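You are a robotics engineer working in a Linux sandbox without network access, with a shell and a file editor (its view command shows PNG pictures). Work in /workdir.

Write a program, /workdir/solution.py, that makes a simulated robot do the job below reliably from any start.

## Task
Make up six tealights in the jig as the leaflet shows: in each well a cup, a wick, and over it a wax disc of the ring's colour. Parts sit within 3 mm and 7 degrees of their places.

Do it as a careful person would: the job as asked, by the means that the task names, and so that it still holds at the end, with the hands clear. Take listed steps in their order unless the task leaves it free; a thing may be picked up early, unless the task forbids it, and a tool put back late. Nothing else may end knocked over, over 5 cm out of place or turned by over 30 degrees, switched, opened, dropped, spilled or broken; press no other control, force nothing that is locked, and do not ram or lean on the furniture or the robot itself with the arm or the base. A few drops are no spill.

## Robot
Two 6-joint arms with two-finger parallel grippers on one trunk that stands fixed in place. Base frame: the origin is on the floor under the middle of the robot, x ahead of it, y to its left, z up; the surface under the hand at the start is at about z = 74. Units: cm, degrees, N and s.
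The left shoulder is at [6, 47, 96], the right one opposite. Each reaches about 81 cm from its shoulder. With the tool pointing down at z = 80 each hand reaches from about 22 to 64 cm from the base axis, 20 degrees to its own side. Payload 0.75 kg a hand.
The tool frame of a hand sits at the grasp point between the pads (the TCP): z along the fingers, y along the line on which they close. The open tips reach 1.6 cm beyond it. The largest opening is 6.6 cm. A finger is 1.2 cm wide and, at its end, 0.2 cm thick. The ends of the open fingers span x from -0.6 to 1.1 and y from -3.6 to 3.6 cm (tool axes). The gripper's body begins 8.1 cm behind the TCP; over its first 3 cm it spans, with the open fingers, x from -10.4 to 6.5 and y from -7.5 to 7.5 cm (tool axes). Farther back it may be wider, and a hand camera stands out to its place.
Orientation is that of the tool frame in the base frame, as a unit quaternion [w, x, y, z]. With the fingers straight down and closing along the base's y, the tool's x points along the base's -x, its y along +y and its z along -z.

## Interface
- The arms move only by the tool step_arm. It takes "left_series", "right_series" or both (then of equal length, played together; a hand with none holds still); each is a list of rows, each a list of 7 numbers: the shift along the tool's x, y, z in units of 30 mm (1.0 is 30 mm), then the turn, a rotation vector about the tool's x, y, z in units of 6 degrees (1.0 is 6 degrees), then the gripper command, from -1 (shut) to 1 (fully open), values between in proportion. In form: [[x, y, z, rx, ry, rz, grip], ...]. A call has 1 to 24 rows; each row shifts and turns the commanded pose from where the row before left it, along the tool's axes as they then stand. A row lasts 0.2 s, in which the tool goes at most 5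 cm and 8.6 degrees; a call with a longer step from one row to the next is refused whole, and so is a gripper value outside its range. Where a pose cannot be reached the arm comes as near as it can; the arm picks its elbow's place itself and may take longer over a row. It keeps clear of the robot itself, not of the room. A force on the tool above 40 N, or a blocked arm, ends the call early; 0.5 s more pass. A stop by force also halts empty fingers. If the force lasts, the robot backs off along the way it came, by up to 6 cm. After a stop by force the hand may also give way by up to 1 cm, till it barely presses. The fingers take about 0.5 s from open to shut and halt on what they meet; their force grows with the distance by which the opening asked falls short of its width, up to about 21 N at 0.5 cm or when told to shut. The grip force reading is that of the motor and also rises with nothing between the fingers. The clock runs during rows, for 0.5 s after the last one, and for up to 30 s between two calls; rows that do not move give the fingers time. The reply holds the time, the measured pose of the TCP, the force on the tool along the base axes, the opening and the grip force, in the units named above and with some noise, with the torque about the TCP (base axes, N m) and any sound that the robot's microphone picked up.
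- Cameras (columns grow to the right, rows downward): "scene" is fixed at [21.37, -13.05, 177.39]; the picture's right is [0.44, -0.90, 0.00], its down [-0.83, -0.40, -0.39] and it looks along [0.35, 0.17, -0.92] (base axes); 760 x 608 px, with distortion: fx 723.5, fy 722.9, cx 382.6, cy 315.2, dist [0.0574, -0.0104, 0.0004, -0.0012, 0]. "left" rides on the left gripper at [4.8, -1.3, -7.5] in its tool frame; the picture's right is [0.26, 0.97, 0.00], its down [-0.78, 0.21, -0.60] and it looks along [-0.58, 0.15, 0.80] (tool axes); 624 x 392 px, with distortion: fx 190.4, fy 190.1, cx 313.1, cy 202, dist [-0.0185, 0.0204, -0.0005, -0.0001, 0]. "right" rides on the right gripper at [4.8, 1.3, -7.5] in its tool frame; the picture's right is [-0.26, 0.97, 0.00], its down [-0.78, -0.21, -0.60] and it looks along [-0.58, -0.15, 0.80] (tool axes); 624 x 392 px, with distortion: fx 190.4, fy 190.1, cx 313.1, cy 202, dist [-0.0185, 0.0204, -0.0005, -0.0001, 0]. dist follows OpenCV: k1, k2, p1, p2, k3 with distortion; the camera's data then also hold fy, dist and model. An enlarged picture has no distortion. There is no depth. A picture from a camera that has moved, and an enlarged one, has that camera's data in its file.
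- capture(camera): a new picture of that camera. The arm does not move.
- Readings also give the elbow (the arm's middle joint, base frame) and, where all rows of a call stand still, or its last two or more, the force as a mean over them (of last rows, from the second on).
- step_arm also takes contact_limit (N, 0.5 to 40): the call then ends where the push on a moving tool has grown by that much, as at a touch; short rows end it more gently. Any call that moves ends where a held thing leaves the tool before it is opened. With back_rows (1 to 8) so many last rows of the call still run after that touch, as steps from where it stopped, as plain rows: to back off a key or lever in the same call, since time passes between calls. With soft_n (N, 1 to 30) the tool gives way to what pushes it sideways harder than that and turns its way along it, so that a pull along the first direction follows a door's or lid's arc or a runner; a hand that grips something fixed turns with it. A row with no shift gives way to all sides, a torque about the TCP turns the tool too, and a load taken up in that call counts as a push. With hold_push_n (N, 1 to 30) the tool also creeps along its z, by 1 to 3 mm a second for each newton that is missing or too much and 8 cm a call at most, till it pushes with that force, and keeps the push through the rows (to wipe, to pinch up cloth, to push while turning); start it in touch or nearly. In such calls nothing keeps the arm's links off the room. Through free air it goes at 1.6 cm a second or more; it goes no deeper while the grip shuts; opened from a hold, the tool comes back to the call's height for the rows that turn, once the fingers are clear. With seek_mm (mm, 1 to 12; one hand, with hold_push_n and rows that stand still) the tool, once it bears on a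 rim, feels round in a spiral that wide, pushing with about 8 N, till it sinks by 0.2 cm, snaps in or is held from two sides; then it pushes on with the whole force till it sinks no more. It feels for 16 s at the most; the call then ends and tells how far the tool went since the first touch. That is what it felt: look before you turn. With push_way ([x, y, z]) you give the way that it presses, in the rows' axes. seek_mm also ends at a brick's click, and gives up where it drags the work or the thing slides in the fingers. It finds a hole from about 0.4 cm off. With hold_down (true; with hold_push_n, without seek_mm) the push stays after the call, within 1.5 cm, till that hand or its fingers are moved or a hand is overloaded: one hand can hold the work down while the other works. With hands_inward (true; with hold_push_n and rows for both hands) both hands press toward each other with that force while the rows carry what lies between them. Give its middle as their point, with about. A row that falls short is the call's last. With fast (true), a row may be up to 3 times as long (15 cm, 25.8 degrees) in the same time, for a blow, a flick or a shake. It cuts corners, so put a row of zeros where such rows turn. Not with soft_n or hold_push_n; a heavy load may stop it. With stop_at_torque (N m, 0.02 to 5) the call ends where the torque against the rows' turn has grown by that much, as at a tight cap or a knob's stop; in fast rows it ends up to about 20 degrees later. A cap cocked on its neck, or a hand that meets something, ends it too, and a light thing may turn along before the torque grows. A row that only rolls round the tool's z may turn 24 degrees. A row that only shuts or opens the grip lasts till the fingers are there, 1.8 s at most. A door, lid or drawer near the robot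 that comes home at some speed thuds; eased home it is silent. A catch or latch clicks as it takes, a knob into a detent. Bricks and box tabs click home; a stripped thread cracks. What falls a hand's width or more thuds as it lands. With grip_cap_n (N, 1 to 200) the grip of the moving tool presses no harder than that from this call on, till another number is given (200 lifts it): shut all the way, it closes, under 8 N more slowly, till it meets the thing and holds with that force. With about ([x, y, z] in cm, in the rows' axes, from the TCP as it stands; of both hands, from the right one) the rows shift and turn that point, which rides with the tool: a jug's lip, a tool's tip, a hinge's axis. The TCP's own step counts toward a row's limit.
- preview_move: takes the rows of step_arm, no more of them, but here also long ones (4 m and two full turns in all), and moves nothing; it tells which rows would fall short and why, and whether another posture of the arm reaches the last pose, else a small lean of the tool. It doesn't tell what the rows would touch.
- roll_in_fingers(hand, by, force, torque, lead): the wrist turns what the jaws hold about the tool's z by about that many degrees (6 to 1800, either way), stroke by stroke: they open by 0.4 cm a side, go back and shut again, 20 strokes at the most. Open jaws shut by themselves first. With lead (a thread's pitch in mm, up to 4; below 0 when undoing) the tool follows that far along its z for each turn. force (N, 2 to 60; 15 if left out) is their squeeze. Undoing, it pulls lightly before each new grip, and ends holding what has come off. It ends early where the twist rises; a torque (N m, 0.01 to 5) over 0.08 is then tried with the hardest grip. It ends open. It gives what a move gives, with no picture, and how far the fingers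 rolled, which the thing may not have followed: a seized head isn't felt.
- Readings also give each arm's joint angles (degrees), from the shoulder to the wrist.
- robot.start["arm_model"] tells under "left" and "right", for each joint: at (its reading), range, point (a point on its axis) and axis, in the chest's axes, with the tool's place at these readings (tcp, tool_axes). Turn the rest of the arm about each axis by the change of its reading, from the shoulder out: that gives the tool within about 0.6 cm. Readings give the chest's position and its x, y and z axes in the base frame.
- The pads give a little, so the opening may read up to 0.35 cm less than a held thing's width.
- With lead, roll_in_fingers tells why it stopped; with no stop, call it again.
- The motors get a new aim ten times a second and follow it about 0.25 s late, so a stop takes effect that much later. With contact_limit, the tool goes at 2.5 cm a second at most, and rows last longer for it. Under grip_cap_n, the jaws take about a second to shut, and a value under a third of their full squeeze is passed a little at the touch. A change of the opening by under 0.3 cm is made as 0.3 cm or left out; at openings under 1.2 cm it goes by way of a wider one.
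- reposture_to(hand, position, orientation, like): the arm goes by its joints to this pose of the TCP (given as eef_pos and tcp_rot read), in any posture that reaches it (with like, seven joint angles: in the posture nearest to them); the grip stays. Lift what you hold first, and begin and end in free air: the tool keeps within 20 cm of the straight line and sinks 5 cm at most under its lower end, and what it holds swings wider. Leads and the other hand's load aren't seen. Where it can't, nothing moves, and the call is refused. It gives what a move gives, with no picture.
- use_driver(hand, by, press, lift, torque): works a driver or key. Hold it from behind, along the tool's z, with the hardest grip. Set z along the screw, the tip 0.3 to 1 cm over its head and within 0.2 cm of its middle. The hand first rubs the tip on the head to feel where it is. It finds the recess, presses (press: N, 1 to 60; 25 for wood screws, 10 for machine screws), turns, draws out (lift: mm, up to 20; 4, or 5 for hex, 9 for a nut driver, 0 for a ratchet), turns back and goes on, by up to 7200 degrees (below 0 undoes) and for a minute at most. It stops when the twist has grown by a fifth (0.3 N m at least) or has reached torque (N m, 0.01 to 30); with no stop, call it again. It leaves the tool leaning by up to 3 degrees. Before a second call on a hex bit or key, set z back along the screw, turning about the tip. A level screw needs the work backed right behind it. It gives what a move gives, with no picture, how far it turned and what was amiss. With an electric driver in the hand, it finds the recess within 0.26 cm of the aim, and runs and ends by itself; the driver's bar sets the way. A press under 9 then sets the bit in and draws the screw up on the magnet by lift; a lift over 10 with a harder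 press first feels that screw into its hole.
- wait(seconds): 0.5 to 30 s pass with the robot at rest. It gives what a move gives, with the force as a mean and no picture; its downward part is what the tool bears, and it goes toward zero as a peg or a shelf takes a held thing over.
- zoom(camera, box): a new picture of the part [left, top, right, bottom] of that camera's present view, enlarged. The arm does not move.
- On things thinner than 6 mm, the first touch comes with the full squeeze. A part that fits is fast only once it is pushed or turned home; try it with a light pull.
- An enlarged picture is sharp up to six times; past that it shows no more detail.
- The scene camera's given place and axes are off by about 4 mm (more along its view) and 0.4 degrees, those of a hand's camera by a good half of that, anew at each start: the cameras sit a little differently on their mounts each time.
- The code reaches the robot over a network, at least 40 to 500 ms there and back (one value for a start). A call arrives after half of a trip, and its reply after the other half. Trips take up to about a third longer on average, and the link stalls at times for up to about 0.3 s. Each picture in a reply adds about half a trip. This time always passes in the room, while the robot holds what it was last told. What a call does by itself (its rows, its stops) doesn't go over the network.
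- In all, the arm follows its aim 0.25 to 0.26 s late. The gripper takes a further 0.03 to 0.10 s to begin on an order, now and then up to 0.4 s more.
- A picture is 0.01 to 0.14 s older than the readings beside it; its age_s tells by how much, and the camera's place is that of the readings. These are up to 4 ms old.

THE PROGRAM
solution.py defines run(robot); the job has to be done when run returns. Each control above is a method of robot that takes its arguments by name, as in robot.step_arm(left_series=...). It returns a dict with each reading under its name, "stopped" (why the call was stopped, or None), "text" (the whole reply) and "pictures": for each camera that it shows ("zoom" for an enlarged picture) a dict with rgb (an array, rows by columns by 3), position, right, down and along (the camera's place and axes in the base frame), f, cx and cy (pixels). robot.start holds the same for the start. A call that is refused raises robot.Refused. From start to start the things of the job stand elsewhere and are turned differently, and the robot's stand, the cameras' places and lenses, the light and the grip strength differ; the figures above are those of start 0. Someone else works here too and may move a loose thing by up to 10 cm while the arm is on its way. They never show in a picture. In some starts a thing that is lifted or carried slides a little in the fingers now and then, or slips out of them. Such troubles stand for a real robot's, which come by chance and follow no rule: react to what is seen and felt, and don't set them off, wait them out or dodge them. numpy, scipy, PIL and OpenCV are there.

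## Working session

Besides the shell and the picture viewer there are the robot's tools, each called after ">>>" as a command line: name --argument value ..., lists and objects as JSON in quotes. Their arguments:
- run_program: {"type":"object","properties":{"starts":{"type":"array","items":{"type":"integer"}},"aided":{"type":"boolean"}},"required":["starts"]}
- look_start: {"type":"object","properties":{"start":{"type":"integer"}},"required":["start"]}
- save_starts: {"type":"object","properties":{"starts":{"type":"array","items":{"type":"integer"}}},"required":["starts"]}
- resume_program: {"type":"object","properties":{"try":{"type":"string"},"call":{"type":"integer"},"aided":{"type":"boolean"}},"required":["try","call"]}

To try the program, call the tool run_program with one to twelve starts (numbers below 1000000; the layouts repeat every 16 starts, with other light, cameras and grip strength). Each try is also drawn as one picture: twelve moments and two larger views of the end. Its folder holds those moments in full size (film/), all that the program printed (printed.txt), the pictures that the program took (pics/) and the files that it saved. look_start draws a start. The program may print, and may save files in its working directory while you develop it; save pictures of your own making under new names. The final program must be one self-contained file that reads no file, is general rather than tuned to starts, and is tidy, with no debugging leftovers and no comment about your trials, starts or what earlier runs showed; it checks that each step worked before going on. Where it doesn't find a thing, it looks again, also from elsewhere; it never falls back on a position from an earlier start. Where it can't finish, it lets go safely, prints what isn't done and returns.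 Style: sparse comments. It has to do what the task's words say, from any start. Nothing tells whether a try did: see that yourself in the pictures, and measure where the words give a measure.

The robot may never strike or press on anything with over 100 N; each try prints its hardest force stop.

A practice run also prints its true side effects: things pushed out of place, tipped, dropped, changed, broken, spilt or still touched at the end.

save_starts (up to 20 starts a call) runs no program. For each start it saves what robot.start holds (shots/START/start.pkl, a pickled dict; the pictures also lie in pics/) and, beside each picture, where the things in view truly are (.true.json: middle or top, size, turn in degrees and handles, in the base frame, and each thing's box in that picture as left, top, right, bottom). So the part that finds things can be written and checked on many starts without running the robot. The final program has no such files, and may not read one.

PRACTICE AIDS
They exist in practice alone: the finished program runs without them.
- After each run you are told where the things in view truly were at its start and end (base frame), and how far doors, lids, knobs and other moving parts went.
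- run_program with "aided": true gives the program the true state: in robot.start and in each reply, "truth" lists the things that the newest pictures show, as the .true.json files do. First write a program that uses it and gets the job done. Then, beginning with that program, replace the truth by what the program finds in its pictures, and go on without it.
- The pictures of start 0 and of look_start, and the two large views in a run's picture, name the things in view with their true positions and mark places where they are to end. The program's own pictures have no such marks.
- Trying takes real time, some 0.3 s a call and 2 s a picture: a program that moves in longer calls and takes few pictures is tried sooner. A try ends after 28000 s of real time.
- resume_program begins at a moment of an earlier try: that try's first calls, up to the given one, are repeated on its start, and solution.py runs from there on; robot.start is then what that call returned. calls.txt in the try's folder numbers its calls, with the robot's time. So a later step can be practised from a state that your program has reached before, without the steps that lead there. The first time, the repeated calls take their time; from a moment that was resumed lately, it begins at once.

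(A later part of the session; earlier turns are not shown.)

```bash
cd /workdir; wc -l dev/p?_*.py; cat dev/p7_do.py
```

```text
  127 dev/p1_geom.py
  223 dev/p2_arm.py
  217 dev/p3_see.py
  248 dev/p4_parts.py
  328 dev/p5_plan.py
  279 dev/p6_job.py
  357 dev/p7_do.py
 1779 total


class Job(Bench):
    """The handling."""
    WORK = np.array([33.0, 0.0, Jig.TOP])  # where both arms reach all wells from above

    def __init__(self, robot):
        super().__init__(robot)
        self.troubles = Lost, Stopped, robot.Refused
        self.home, self.held, self.width, self.tried, self.visits = None, None, 0, [], [0] * len(Jig.WELLS)

    def shove(self, arm, goal, tolerance, twist):
        """Slide the jig with a fingertip till it is at the goal (place, yaw) within the tolerances."""
        def remaining(offset, turned):
            far = np.maximum(abs(offset) - tolerance / 2, 0)
            return far / 3.5 + np.maximum(deg(abs(turned)) - twist / 2 - 1.5 * far, 0) / 12

        self.use(arm)
        goal = complex(*goal[0][:2]), goal[1]
        for _ in range(18):
            if abs(complex(*self.jig.p[:2]) - goal[0]) < tolerance and deg(abs(wrap(self.jig.yaw - goal[1]))) < twist:
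                return
            heights = self.table.heights(self.loose, with_jig=False)
            stroke = next_stroke(self.table, heights, arm.chain.shoulder, goal, remaining, self.lacking(CUP))
            if stroke is None:
                return
            point, way, length, hooked = stroke
            self.stroke(arm, point, way, length, hooked)
            self.jig.p = self.jig.p + 0.7 * length * way
            self.follow_jig(arm)
        raise Lost('the jig does not slide into place')

    def stroke(self, arm, point, way, length, hooked):
        """One push or pull. A pull makes the soft arm rise, so it bears down as the load comes on."""
        R = leans(arm, point)
        tips, sides = (np.vstack([x, x * [1, -1, 1]]) @ np.swapaxes(R, 1, 2) for x in (TIP, FINGER_POINTS))
        offset = -tips.mean(1) * [1, 1, 0] - (tips[..., 2].min(1) + (0.55 if hooked else 0.9))[:, None] * UP
        tips, sides = tips + offset[:, None], sides + offset[:, None]
        lead = np.where(sides[..., 2] < 0.1, sides @ way, 0).max(1)[:, None] * way
        start, end = point + offset - (2 * way if hooked else lead + 0.6 * way), point + offset - lead + length * way
        wedging = 0 if hooked else lead @ way - (tips @ way).max(1)  # a finger's flank would press the jig down
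        cost = (np.maximum((0 if hooked else 0.5) - R[..., 2] @ way, 0) / 0.2) ** 2 + 8 * wedging
        for p, things in ((start, self.loose + self.placed), (end + 1.5 * way, self.loose)):
            self.table.beware(self.table.heights(things, with_jig=False))
            cost += strain(arm, p, R) - 40 * np.minimum(self.table.room(p, R, [0]), 0)
        start, end, R, arm.opening = start[cost.argmin()], end[cost.argmin()], R[cost.argmin()], 0.0
        arm.travel(start + 4 * UP, R, 82)
        arm.move(start, R, 1.2, learn=False)
        against = max(way @ unit((arm.chain.shoulder - point) * [1, 1, 0]), 0)
        press = (2.5 * against + 0.3 * hooked) * UP
        try:
            aim = end + (0.8 + 2 * against) * way - press
            arm.move([start + way, start + (1 + 2 * against) * way - press, aim], R, 0.6, learn=False)
            short = (end - arm.pose()[0]) @ way
            if short > 0.2:
                arm.move(aim + min(short, 1.5) * way, R, 0.6, learn=False)
        except Stopped:
            pass
        back = arm.pose()[0] - 0.5 * way
        arm.move([back, back + 4.5 * UP], R, learn=False)

    def follow_jig(self, arm):
        arm.opening = OPEN
        arm.travel(*self.lookout(arm, self.jig.p, 10), 82)
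        sight = self.sight_jig(arm, 5, 35)
        if sight:
            self.jig.place(*sight[:2])
        else:
            self.find_jig()
            self.use(arm)

    def over(self, p):
        return np.r_[p[:2], max(p[2] + 2.5, self.HOVER)]

    def choose_grasp(self, arm, part, well, like):
        """The best tool pose on the part, by preference one that can also seat it, and the width there."""
        shape, seat = part.shape, self.seat(part.shape, well)
        self.beware(well)
        onward = grasps(arm, self.table, replace(seat, p=seat.p + (shape.drop - 0.05) * UP), 0)[2].min(0)
        self.beware(shift=np.clip(self.table.hover(part), -0.3, 0.3) - 0.1 * (part.tilt > 60))
        p, R, cost = grasps(arm, self.table, part, 0.7)
        cost += HOLDS[shape][2] + np.minimum(onward, 7) + unlike(R, like)
        best = np.unravel_index(cost.argmin(), cost.shape)
        if np.isinf(cost[best]):
            self.loose.append(part)
            self.doubted.append(part.middle)
            raise Lost(f'no room to grip the {shape.name}')
        return p[best], R[best], HOLDS[shape][3][best[1]]

    def pick(self, arm, part, well):
        """Take the part up, unless a close look shows that it sits in a well already."""
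        self.use(arm)
        self.beware()
        (above, looking), like = self.lookout(arm, part.middle, 6), None
        for _ in range(4):
            part = self.examine(arm, part, above, looking)
            if part is None:
                return
            p, R, self.width = self.choose_grasp(arm, part, well, like)
            if unlike(R, looking) < 0.6:
                break
            above, looking, like = self.over(p), R, R
        self.reach_down(arm, p, R, self.width)
        self.held = centred(replace(part, in_cup=False).relative(*arm.pose()))
        arm.fingers(0, SQUEEZE)
        arm.move([p + unit(UP - R[2, 1] * R[:, 1]), self.over(p)], R, 1.2)
        self.inspect(arm, self.over(p), R)

    def reach_down(self, arm, p, R, width):
        arm.opening, way = width + SPARE, unit(UP - R[2, 1] * R[:, 1])
        arm.travel(self.over(p), R, self.HOVER)
        arm.move(p + 1.8 * way, R, 1.2)
        arm.move(p + 0.4 * way, R, 0.8)
        arm.settle(p, 0.1, 0.06, 6, keep_pressing=True)

    def inspect(self, arm, p, R):
        """Go to the pose, and see where the part is in the fingers against two backgrounds."""
        views = []
        for point in (arm.within_reach(p + 1.6 * (R[:, 0] + arm.outward * R[:, 1]) * [1, 1, 0], R), p):
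            self.go(arm, point, R)
            view = arm.look(cube(self.held.carried(*arm.pose()).middle, 2.2))
            views.append(view.relative(*view.tool))
        held = locate(self.held, views)
        if held.score < (0.38 if held.shape is CUP else 0.27) or abs(arm.width - self.width) > 0.6:
            raise Lost(f'the {held.shape.name} is not in the fingers as it was')
        self.held = held

    def choose_delivery(self, arm, goal, drop, like=None, tilt=0):
        """Tool poses that bring the held part to the goal, or as near over it as the hand has room, with costs."""
        held = self.held
        p, R = deliveries(held, goal, arm.pose()[1] if like is None else like, tilt)
        if tilt:
            p = p + (goal.p[2] - held.carried(p[0], R[0]).surface()[:, 2].min()) * UP
        lift = np.maximum(-self.table.room(p, R, (self.width, self.width + SPARE)), 0)
        return p + lift[:, None] * UP, R, np.where(lift < drop, strain(arm, p, R) + 4 * lift + unlike(R, like), np.inf)

    def release(self, arm, R):
        """Let go, and look where the part has come to rest."""
        part, p, self.held = self.held.carried(*arm.pose()), arm.pose()[0], None
        self.latest = part.p
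        arm.fingers(self.width + SPARE)
        arm.move([p + UP, self.over(p)], R, 1.2)
        part = self.table.rest(part, part.middle + UP)
        try:
            part = self.examine(arm, part, self.over(p), R)
        except self.troubles:
            self.loose.append(replace(part, score=0.3))
            raise
        if part:
            self.loose.append(part)

    def examine(self, arm, part, p, R):
        """Look at a part from both sides; gives it as it lies, or nothing if it is now counted as placed."""
        well = self.well_under(part)
        for attempt in range(3):
            views = self.look_twice(arm, part, p, R)
            if self.claim(part, views):
                return None
            part = self.identify(part, views)
            if attempt == 2 or part.shape is not DISC or well is None or WICK not in self.stacks[well]:
                return part
            offset = part.middle - self.seat(DISC, well).middle
            if norm(offset[:2]) > 0.6 or offset[2] > 1.7 or part.tilt > 35:
                return part
            self.centre_disc(arm, well, unit((offset - part.axis) * [1, 1, 0]))

    def centre_disc(self, arm, well, way):
        """Close the fingers along that way on a disc that hangs on the rim of its cup, so that it drops in."""
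        seat = self.seat(DISC, well)
        self.beware(well)
        p, R, cost = grasps(arm, self.table, replace(seat, p=seat.p + UP), 0)
        cost += HOLDS[DISC][2] - 5 * abs(R[..., 1] @ way)
        best = np.unravel_index(cost.argmin(), cost.shape)
        if np.isfinite(cost[best]):
            width = HOLDS[DISC][3][best[1]]
            self.reach_down(arm, p[best], R[best], width)
            arm.fingers(0, SQUEEZE)
            arm.fingers(width + SPARE)
            arm.move(self.over(p[best]), R[best], 1.2)

    def set_aside(self, arm):
        """Stand the part on a free spot within easy reach, or else lay it there so that the next grip can."""
        held, gaps, points = self.held, self.table.gaps(self.table.heights(self.loose)), self.table.points
        reach = norm(points[..., :2] - arm.chain.shoulder[:2], axis=-1)
        merit = np.minimum(gaps, 9) - 0.5 * abs(reach - 42) - 0.3 * abs(norm(points - self.jig.p, axis=-1) - 25)
        for place in self.tried:
            merit -= 5 * (norm((points - place)[..., :2], axis=-1) < 5)
        spot = Part(held.shape, np.r_[points.reshape(-1, 3)[merit.argmax(), :2], TABLE + 0.1], np.eye(3))
        self.tried.append(spot.p)
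        self.beware()
        for tilt in (0, 8, 16, 24, 32, 45, 60, 75, 90, 100):
            p, R, cost = self.choose_delivery(arm, spot, 0.15, tilt=tilt)
            if tilt > 40 and held.shape is WICK:
                for k in np.flatnonzero(np.isfinite(cost))[::2]:
                    axis = unit(R[k] @ held.axis * [1, 1, 0]) * 0.98 - 0.19 * UP
                    lying = Part(WICK, spot.p + 0.65 * UP, upright(axis))
                    cost[k] += min((grasps(arm, self.table, lying, 0.1)[2] + HOLDS[WICK][2]).min(), 50) - 100
            if np.isfinite(cost.min()):
                break
        else:
            raise Lost(f'no way to set the {held.shape.name} down')
        p, R = p[cost.argmin()], R[cost.argmin()]
        arm.travel(self.over(p), R)
        arm.move(p + 0.4 * UP, R, 0.5)
        arm.settle(p, 0.3, 0.08, 4)
        self.tried = []
        self.release(arm, R)

    def check_jig(self, arm, well):
        """Look at the jig past the held part."""
        part = self.held.carried(*arm.pose())
        view = arm.look(cube(self.jig.wells[well], np.array([6, 6, 0])))
        p, R, quality = self.fit_jig(view, self.jig.p, self.jig.R, [part], stiffness=(1, 1, 1, 1e7, 1e7, 3e4))
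        if quality < 0.25:
            raise Lost('the jig has been moved')
        self.jig.place(p, R)

    def wick_tip(self, well, views):
        views = [view.without(self.held.carried(*view.tool).surface(), 0.1) for view in views]
        wick = self.stacks[well].pop(WICK).carried(self.jig.p, self.jig.R)
        if not self.claim(wick, views):
            self.loose.append(wick)
            raise Lost('the wick no longer stands in its place')
        wick = self.stacks[well][WICK].carried(self.jig.p, self.jig.R)
        return wick.p + WICK.height * wick.axis

    def insert(self, arm, well):
        """Seat the held part in the well or, where this grip does not allow it, set it down for another."""
        shape, R = self.held.shape, None
        for stage in range(2):
            self.beware(well)
            seat = self.seat(shape, well)
            p, R, cost = self.choose_delivery(arm, seat, shape.drop + 0.1 * stage, R)
            if np.isinf(cost.min()):
                return self.set_aside(arm)
            p, R = p[cost.argmin()], R[cost.argmin()]
            if stage:
                break
            above = p + (self.HOVER + 0.2 - self.held.carried(p, R).p[2] - 1.4 * (shape is not DISC)) * UP
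            views = []
            for side in (4, -4) * (shape is DISC):
                self.go(arm, arm.within_reach(above + (side * R[:, 1] - R[:, 0]) * [1, 1, 0], R), R)
                views.append(arm.look(cube(seat.p + 1.5 * UP, 2)))
            self.inspect(arm, above, R)
            self.check_jig(arm, well)
        end = self.held.carried(p, R).p
        if shape is CUP:
            stations = [(seat.p + (Jig.DEPTH + 0.25) * UP, 0.06, 0.15, 10), (end + 0.03 * UP, 0.12, 0.1, 3)]
        elif shape is WICK:
            end[2] = max(end[2], seat.p[2] + 0.2)
            stations = [(seat.p + 1.8 * UP, 0.3, 0.5, 3), (end, 0.05, 0.08, 12)]
        else:
            tip = self.wick_tip(well, views)
            stations = [(tip + 0.25 * UP, 0.05, 0.12, 16), (tip - 0.6 * UP, 0.3, 0.5, 3),
                        (seat.p + (CUP.height - shape.seat + 0.2) * UP, 0.05, 0.12, 12), (end, 0.12, 0.08, 3)]
        self.visits[well] += 1
        for point, *precision in stations:
            arm.move(point - R @ self.held.p, R, 0.5)
            arm.settle(point, *precision, point=self.held.p)
            R = arm.pose()[1]
        self.release(arm, R)

    def transfer(self, shape):
        """Take the nearest part of this kind one step nearer to its well."""
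        def effort(task):
            part, well = task
            shoulder = self.nearest_arm(part.p).chain.shoulder
            blocked = any(norm(other.middle - self.jig.wells[well]) < 4.2 for other in self.loose if other is not part)
            return norm(part.p - shoulder) + 0.1 * norm(self.jig.wells[well] - shoulder) + 200 * blocked \
                + 30 * (self.doubts(part.middle) + self.visits[well]) + 100 * max(0.6 - part.score, 0)

        if not self.wanted(shape) or self.missing(shape) and shape not in self.searched_in_vain:
            self.search(shape)
        part, well = min(self.wanted(shape), key=effort)
        arm, self.latest = self.nearest_arm(part.p), part.p
        self.loose.remove(part)
        self.pick(arm, part, well)
        if self.held:
            self.insert(arm, well)

    def get_clear(self):
        """After a mishap, lift the hand and set down what it may still hold: shut fingers can hide a thin part."""
        arm = self.busy
        if arm:
            p, R = arm.pose()
            self.latest = p
            arm.move(self.over(p), R, 1.2, learn=False)
            if self.held and (self.held.shape is not DISC or arm.width > 0.5):
                self.set_aside(arm)
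            self.held = None

    def persist(self, step, done, patience):
        """Repeat a step till the work is done, taking stock anew after each mishap."""
        shaken, best, idle = False, 0, 0
        while not done() and idle < patience:
            try:
                if shaken:
                    self.get_clear()
                    self.survey()
                shaken = False
                step()
            except self.troubles as trouble:
                print(trouble)
                shaken = True
                if 'left the tool' in str(trouble):
                    self.held = None
            best, idle = max(best, len(self.placed)), 0 if len(self.placed) > best else idle + 1
        return done()

    def begin(self):
        for arm in self.arms:
            arm.come_round()
            arm.park()
        self.survey()
        self.home, self.latest = (self.jig.p, self.jig.yaw), self.jig.p

    def advance(self):
        if norm(self.jig.p - self.WORK) > 4:
            arm = self.nearest_arm(self.jig.p)
            if not arm.sightings:
                self.calibrate(arm, 4)
            self.shove(arm, (self.WORK, self.home[1]), 2.6, 20)
        for arm in self.arms:
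            if len(arm.sightings) < 7:
                self.find_jig()
                self.calibrate(arm, 10)
        self.transfer(next(shape for shape in SHAPES if self.lacking(shape)))

    def jig_is_home(self):
        return norm(self.jig.p - self.home[0]) < 2.5 and deg(abs(wrap(self.jig.yaw - self.home[1]))) < 14

    def put_jig_back(self):
        for arm in sorted(self.arms, key=lambda arm: norm(self.home[0] - arm.chain.shoulder)):
            if arm.sightings and not self.jig_is_home():
                self.shove(arm, self.home, 1.8, 10)
        self.audit()

    def do(self):
        if not self.persist(self.begin, lambda: self.home is not None, 3):
            print('Not done: nothing is made up, as the jig was not found.')
            return
        for _ in range(2):
            finished = self.persist(self.advance, lambda: not self.lacking(DISC) or self.searched_in_vain[3:], 20)
            self.persist(self.get_clear, lambda: self.held is None, 3)
            self.persist(self.put_jig_back, self.jig_is_home, 4)
            if not finished or not self.lacking(DISC):
                break
        if not self.jig_is_home():
            print('Not done: the jig is not back in its place.')
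        self.persist(lambda: self.use(None), lambda: self.busy is None, 3)
        for shape in SHAPES:
            if self.lacking(shape):
                print(f'Not done: {len(self.lacking(shape))} of the wells lack their {shape.name}.')


def run(robot):
    Job(robot).do()
```

```bash
cd /workdir; cat dev/ld.py; cat dev/ed.py; cat dev/lg.sh; cat dev/e14.py; cat dev/e19.py; cat dev/dbg.py; cat build.sh; ls
```

```text
import pickle,sys,glob,time,numpy as np,cv2
sys.path.insert(0,'/workdir/dev')
from plot import *
import os
for f in sorted(glob.glob('/workdir/dev/p[0-9]_*.py')): exec(compile(open(f).read(),f,'exec'))
np.set_printoptions(precision=2,suppress=True,linewidth=220)
Part.__repr__ = lambda s: '<%s%s %s t%.0f@%.0f s%.2f>' % (s.colour[:1], s.shape.name, s.p, s.tilt, deg(np.arctan2(s.axis[1], s.axis[0])), s.score)
def unpack(v):
    if isinstance(v,list): return [unpack(x) for x in v]
    if isinstance(v,tuple) and len(v) and isinstance(v[0],str):
        if v[0]=='part': return Part({'cup':CUP,'wick':WICK,'disc':DISC}[v[1]],*v[2:])
        if v[0]=='view':
            im=v[1] if v[1].ndim==3 else cv2.imdecode(v[1],1); sh=im.shape[:2]
            return View(im.astype(np.float32),*v[2:6],np.unpackbits(v[6])[:sh[0]*sh[1]].reshape(sh) if len(v)>6 else np.pad(np.ones(np.subtract(sh,6),np.uint8),3))
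    return v
class Log:
    def __init__(s,run): s.L=pickle.load(open(glob.glob(f'/workdir/runs/{run}*/log.pkl')[0],'rb'))
    def __len__(s): return len(s.L)
    def __getitem__(s,i):
        d={k:unpack(v) for k,v in s.L[i][1].items()}
        if 'tool' in d: d['v'].tool=d['tool']
        return d
    def tags(s,t): return [i for i,x in enumerate(s.L) if x[0]==t]
load=Log
def bgr(v,g=0.7): return np.ascontiguousarray((255*(np.clip(v.image,0,255)/255)**g).astype(np.uint8)[...,::-1])
def dots(im,v,P,c=(0,0,255),r=1):
    for u in v.project(np.reshape(P,(-1,3))): cv2.circle(im,(int(round(u[0]*8)),int(round(u[1]*8))),r*8,c,-1,cv2.LINE_AA,3)
    return im
def label(im,t): cv2.putText(im,str(t),(3,14),0,.45,(0,255,255)); return im
def show(L,items,path,n=4,half=2.8,scale=62,raw=False):
    """items: (look index, part index or Part or None)"""
    ims=[]
    for i,j in items:
        v=L[i]['v']; part=L[j]['part'] if isinstance(j,int) else j
        if isinstance(part,Part): pv=v.patch(part.middle,half,scale)
        else: pv=v.patch(part,half,scale)
        im=bgr(pv); im[pv.free==0]=(im[pv.free==0]*0.75).astype(np.uint8)
        if isinstance(part,Part) and not raw: dots(im,pv,part.shape.outline(part.p,part.R,pv)[0])
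        ims.append(label(im,'%d %s'%(i,'%.2f'%agreement(part,[v]) if isinstance(part,Part) else '')))
    grid(ims,n,path)
def rh_map(items,rs,hs):
    """edge strength along circles (r,h) about the part's axis; items: (view, p, R)"""
    out=np.zeros((len(hs),len(rs))); ang=np.linspace(0,2*np.pi,90,endpoint=False)
    for v,p,R in items:
        o=heading(ang)@R.T; t=heading(ang+np.pi/2)@R.T
        for a,h in enumerate(hs):
            P=p+h*R[:,2]+rs[:,None,None]*o
            n=unit(np.cross(P-v.position,t))
            c=norm(v.colour(P+0.015*n)-v.colour(P-0.015*n),axis=-1); c=c/(c+20)
            out[a]+=(c*v.shows(P)).mean(1)
    return out/len(items)
def rh_show(M,rs,hs,k=4):
    im=cv2.resize((255*(M-M.min())/np.ptp(M)).astype(np.uint8),None,fx=k,fy=k,interpolation=cv2.INTER_CUBIC); im=cv2.cvtColor(im,8)[::-1].copy()
    from scipy.ndimage import maximum_filter
    pk=np.argwhere((M==maximum_filter(M,9))&(M>M.min()+0.45*np.ptp(M)))
    for a,b in pk: cv2.putText(im,'%.2f,%.2f'%(rs[b],hs[a]),(max(0,b*k-70),max(10,im.shape[0]-a*k-6)),0,.4,(0,255,255))
    print([(round(rs[b],3),round(hs[a],2),round(M[a,b],2)) for a,b in pk])
    return im
def tile(L,i,c=None,part=None,half=2.4,scale=58,g=0.85):
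    while L.L[i][0] not in ('look','scene','end'): i+=1
    v=L[i]['v']
    if c is None: c=part.middle if part else L[i]['tool'][0]+L[i]['tool'][1]@[0.1,0,2.6]
    pv=v.patch(np.array(c,float),half,scale); im=bgr(pv,g); im[pv.free==0]=(im[pv.free==0]*0.75).astype(np.uint8)
    if part: dots(im,pv,part.outline(part.p,part.R,pv)[0])
    return label(im,'%d %s'%(i,'%.2f'%agreement(part,[v]) if part else ''))
def bench(L,k=0):
    b=Bench.__new__(Bench); s=L[L.tags('survey')[k]]; t=L[L.tags('table')[0]]
    b.jig=Jig(); b.jig.p,b.jig.R=s['jig']; b.stacks=[{} for _ in range(6)]; b.doubted=[]; b.loose=[]; b.white=s['white']; b.colours=s['colours']
    T=Table.__new__(Table); T.jig=b.jig; T.scope=15; T.floor=t['floor'].astype(float).round(2); T.fixed=t['fixed'].astype(float).round(2); T.sure=cv2.erode(T.floor,np.ones((5,5))); b.table=T; T.back=t['back']
    T.points=np.dstack([T.CORNER+np.indices(T.CELLS).transpose(1,2,0)*T.PITCH,np.full(T.CELLS,T.MAT_TOP)]); T.off_mat=T.distances(T.floor==TABLE); T.near=T.far=T.fixed
    return b
def truth(start,name):
    import json
    return [t for t in json.load(open(f'/workdir/shots/{start%16}/pics/000_scene.true.json'))['things'] if name in t['name']]
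import glob
def _f(f): return glob.glob('/workdir/dev/'+f+'*')[0] if not f.endswith('.py') else '/workdir/dev/'+f
def sub(f, a, b):
    f=_f(f); s=open(f).read(); assert s.count(a)==1,(f,a,s.count(a)); open(f,'w').write(s.replace(a,b))
def cut(f, a, b, new):
    f=_f(f); s=open(f).read(); i=s.index(a); j=s.index(b,i) if b else len(s); open(f,'w').write(s[:i]+new+s[j:])
#!/bin/sh
# lg.sh run from to
awk -v a=$2 -v b=$3 '{ if ($1 ~ /^[0-9]+$/) n=$1; if (n>=a && n<=b) print }' /workdir/runs/$1/printed.txt | grep -v "^  *$\|^t [0-9]" | sed 's/   */ /g' | cut -c1-150
def run(robot):
  try:
    job=Job(robot); trace()
    job.do()
    keep('end',v=job.scene.look(job.jig.bounds(1)))
    summary(job)
  finally: dump()
ARM_MODEL={'left': {'at': [29.66, 7.66, 0.0, 92.62, -0.08, 80.49, 29.58], 'range': [[-175.0, 175.0], [-104.0, 70.0], [0.0, 0.0], [2.0, 178.0], [-175.0, 175.0], [-105.0, 126.0], [-175.0, 175.0]], 'point': [[6.0, 47.0, -4.8], [6.0, 47.0, 0.0], [6.0, 47.0, 0.0], [14.6, 42.1, 28.94], [31.7, 32.36, 25.37], [40.26, 27.5, 23.59], [40.14, 27.58, 13.11]], 'axis': [[0.0, 0.0, -1.0], [0.4948, 0.869, 0.0], [0.0, 0.0, 0.0], [0.4948, 0.869, 0.0], [-0.8551, 0.4869, 0.1784], [0.495, 0.8689, 0.0013], [0.011, -0.0078, 0.9999]], 'slides': [False, False, False, False, False, False, False], 'tcp': [40.04, 27.65, 3.61], 'tool_axes': [[-0.9999, 0.0007, 0.0102], [0.0007, 1.0, 0.0078], [-0.0102, 0.0078, -0.9999]]}, 'right': {'at': [61.95, 27.1, 0.0, 51.93, 0.01, 101.74, 61.88], 'range': [[-175.0, 175.0], [-104.0, 70.0], [0.0, 0.0], [2.0, 178.0], [-175.0, 175.0], [-105.0, 126.0], [-175.0, 175.0]], 'point': [[6.0, -47.0, -4.81], [6.0, -47.0, 0.0], [6.0, -47.0, 0.0], [14.92, -30.26, 23.99], [24.15, -12.93, 27.8], [28.77, -4.27, 29.7], [28.7, -4.39, 19.23]], 'axis': [[0.0, 0.0, 1.0], [-0.8825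, 0.4702, 0.0], [0.0, 0.0, 0.0], [-0.8825, 0.4702, 0.0], [0.4616, 0.8664, 0.1902], [-0.8826, 0.4702, 0.0002], [-0.0065, -0.0118, -0.9999]], 'slides': [False, False, False, False, False, False, False], 'tcp': [28.65, -4.5, 9.73], 'tool_axes': [[-1.0, -0.0005, 0.0057], [-0.0006, 0.9999, -0.0118], [-0.0057, -0.0118, -0.9999]]}}
class Again:
    def __init__(s,robot):
        s.r=robot; st=dict(robot.wait(seconds=0.5)); st['pictures']={c:robot.capture(camera=c)['pictures'][c] for c in ('scene','left','right')}
        st.setdefault('arm_model',ARM_MODEL); st.setdefault('chest position',[0,0,96]); s.start=st
    def __getattr__(s,n): return getattr(s.r,n)
def restock(job,counts):
    """counts: how many parts are in each well"""
    job.begin(); job.loose=[]
    for w,n in enumerate(counts):
        for shape in SHAPES[:n]: job.stacks[w][shape]=replace(job.seat(shape,w).relative(job.jig.p,job.jig.R),in_cup=shape is not CUP,score=0.6,colour=job.colours[w] if shape is DISC else '')
def run(robot):
  try:
    job=Job(Again(robot)); trace()
    restock(job,[3,3,3,3,3,2]); job.latest=np.array([36,-10,76.])
    job.persist(job.advance, lambda: not job.lacking(DISC), 8)
    job.use(None)
    keep('end',v=job.scene.look(job.jig.bounds(1)))
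    summary(job)
  finally: dump()


# ---- development only
import pickle, time, json
np.set_printoptions(precision=2, suppress=True, linewidth=200)
LOG = []; SENDS = []
def pack(v):
    if isinstance(v, View): return ('view', cv2.imencode('.jpg', np.clip(v.image + .5, 0, 255).astype(np.uint8), [1, 97, cv2.IMWRITE_JPEG_SAMPLING_FACTOR, cv2.IMWRITE_JPEG_SAMPLING_FACTOR_444])[1], v.position, v.axes, v.f, v.centre, np.packbits(v.free))
    if isinstance(v, Part): return ('part', v.shape.name, v.p, v.R, v.score, v.colour, v.in_cup)
    if isinstance(v, list): return [pack(x) for x in v]
    return v
def keep(tag, **kw):
    LOG.append((tag, {k: pack(v) for k, v in kw.items()}))
def dump():
    keep('sends', s=tuple(SENDS))
    pickle.dump(LOG, open('log.pkl', 'wb'))
def say(*a):
    print('%4d %5.0f' % (len(LOG), NOW[0]), *[('%.2f' % x if isinstance(x, (float, np.floating)) else x) for x in a])
NOW = [0, None]; LAST = [None, None]
def wrapm(cls, name, after):
    f = getattr(cls, name)
    def g(self, *a, **k):
        r = f(self, *a, **k); after(self, r, *a, **k); return r
    setattr(cls, name, g)
def _read(s, r, *a): NOW[0] = r.get('t', NOW[0]); NOW[1] = r
wrapm(Arm, 'read', _read)
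wrapm(Arm, 'look', lambda s, v, *a: keep('look', v=v, side=s.side, tool=s.pose(), width=s.width, t=NOW[0]))
wrapm(Scene, 'look', lambda s, v, *a: keep('scene', v=v))
Part.__repr__ = lambda s: '<%s%s %s t%.0f@%.0f s%.2f>' % (s.colour[:1], s.shape.name, s.p, s.tilt, deg(np.arctan2(s.axis[1], s.axis[0])), s.score)
def truth(robot):
    return robot.capture(camera='scene').get('truth')
def trace():
    def ident(s, r, part, views, *a): say('  ident', r, 'hover %.2f' % s.table.hover(r)); keep('ident', part=r, prior=part, n=len(views))
    wrapm(Bench, 'identify', ident)
    fi = Job.inspect
    fl = locate
    def loc(held, views):
        LAST[1] = fl(held, views); return LAST[1]
    fr = refine
    def ref(*a, **k):
        LAST[0] = fr(*a, **k); return LAST[0]
    globals()['locate'], globals()['refine'] = loc, ref
    def insp(s, arm, *a):
        held = s.held; LAST[1] = None
        try: fi(s, arm, *a)
        finally:
            if LAST[1]: told(arm, held, LAST[1])
    def told(arm, held, r):
        say('  held', r.p, 'beta %.0f' % angle_between(r.axis, -UP), 'd', r.p - held.p, '%.1f deg' % angle_between(r.axis, held.axis), 's%.2f' % r.score, 'w', arm.width)
        keep('held', part=r.carried(*arm.pose()), prior=held.carried(*arm.pose()))
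    Job.inspect = insp
    def cg(s, r, arm, part, *a):
        w = r[2]; r = r[:2]; h = part.relative(*r); say('  grasp', arm.side, 'DIA' if part.shape is WICK and w > 1 else 'FACE' if part.shape is WICK and abs(h.axis[1]) > .7 else '', 'tilt %.0f beta %.0f' % (angle_between(r[1][:, 2], -UP), angle_between(h.axis, -UP)), h.p, 'q', deg(arm.solve(*r)).round(), 'room', s.table.room(r[0][None], r[1][None], (w, w + SPARE)))
    wrapm(Job, 'choose_grasp', cg)
    def st(s, r, p, *a, point=np.zeros(3), **k):
        t, R = s.pose(); say('    settle', (10 * (t + R @ point - p)).round(1), a, NOW[1][s.side + '_ft_force'])
    wrapm(Arm, 'settle', st)
    fc = Bench.claim
    def sd(s, part, views):
        well = s.well_under(part); LAST[0] = None; seat = well is not None and s.seat(part.shape, well); r = fc(s, part, views); fit = LAST[0]
        if fit:
            say('SEATED' if r else 'NOT SEATED', well, fit, 'off', fit.middle - seat.middle); keep('claim', part=fit, ok=r)
        return r
    Bench.claim = sd
    def sv(s, r):
        say('survey', s.jig.p, deg(s.jig.yaw), [int(sum(p.shape is h and p.score > .5 for p in s.loose)) for h in SHAPES], [len(s.lacking(h)) for h in SHAPES])
        keep('survey', loose=s.loose, jig=(s.jig.p, s.jig.R), colours=s.colours, white=s.white)
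        if not any(t == 'table' for t, _ in LOG): keep('table', floor=s.table.floor.astype('f4'), fixed=s.table.fixed.astype('f4'), back=s.table.back)
    wrapm(Bench, 'survey', sv)
    fs = Arm.send
    def send(s, commands, **k):
        try: fs(s, commands, **k)
        except Stopped as e: say('STOPPED', e); raise
        finally: SENDS.append((len(LOG), s.side, len(commands), s.aim, s.command, s.q, s.lag(s.q), NOW[1][s.side + '_ft_force']))
    Arm.send = send
    wrapm(Job, 'centre_disc', lambda *a: say('CENTRED', 'disc'))
    def sa(s, r, arm): say('set aside')
    wrapm(Job, 'set_aside', sa)
    def stroked(s, r, arm, point, way, length, hooked):
        say('stroke', point, way[:2], length, hooked, 'from', s.jig.p, deg(s.jig.yaw))
    wrapm(Job, 'stroke', stroked)
    f = Bench.fit_jig
    def fj(s, view, p, R, extra=(), **k):
        r = f(s, view, p, R, extra, **k)
        if len(extra): say('  jig d', r[0] - p, '%.2f deg q%.2f' % (deg(rotvec(r[1] @ R.T)[2]), r[2]))
        return r
    Bench.fit_jig = fj
    def cal(s, r):
        q, position, axes = (np.array(c) for c in zip(*s.sightings)); p, R = s.camera(q); spin = rotvec(R @ np.swapaxes(axes, 1, 2))
        shift = p - position + np.cross(spin, 12 * axes[..., 2])
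        say('cal', s.side, len(q), deg(q[-1]).round(), 'rms mm %.2f deg %.2f' % (10 * shift.std(), deg(spin.std())))
    wrapm(Arm, 'calibrate', cal)

def summary(job):
    print(' ' * 1900)
    print('t %.0f' % NOW[0], 'placed', len(job.placed), 'events:', '; '.join(EVENTS).replace('NOT SEATED', 'NS').replace('set aside', 'SA')[:600])
EVENTS = []
_print = print
def print(*a):
    if len(a) == 1 and (isinstance(a[0], Exception) or str(a[0]).startswith('Not done')): EVENTS.append('%d %s' % (len(LOG), a[0]))
    if any(isinstance(x, str) and x in ('NOT SEATED', 'STOPPED', 'set aside', 'CENTRED') for x in a): EVENTS.append('%d %s' % (len(LOG), ' '.join(map(str, a[1:3]))[:30]))
    _print(*a)
#!/bin/sh
cd /workdir; cat dev/p[0-9]_*.py > solution.py
if [ -n "$1" ]; then cat dev/dbg.py dev/$1.py >> solution.py; fi
python3 -m py_compile solution.py
__pycache__
build.sh
dev
pics
runs
shots
solution.py
start0
```

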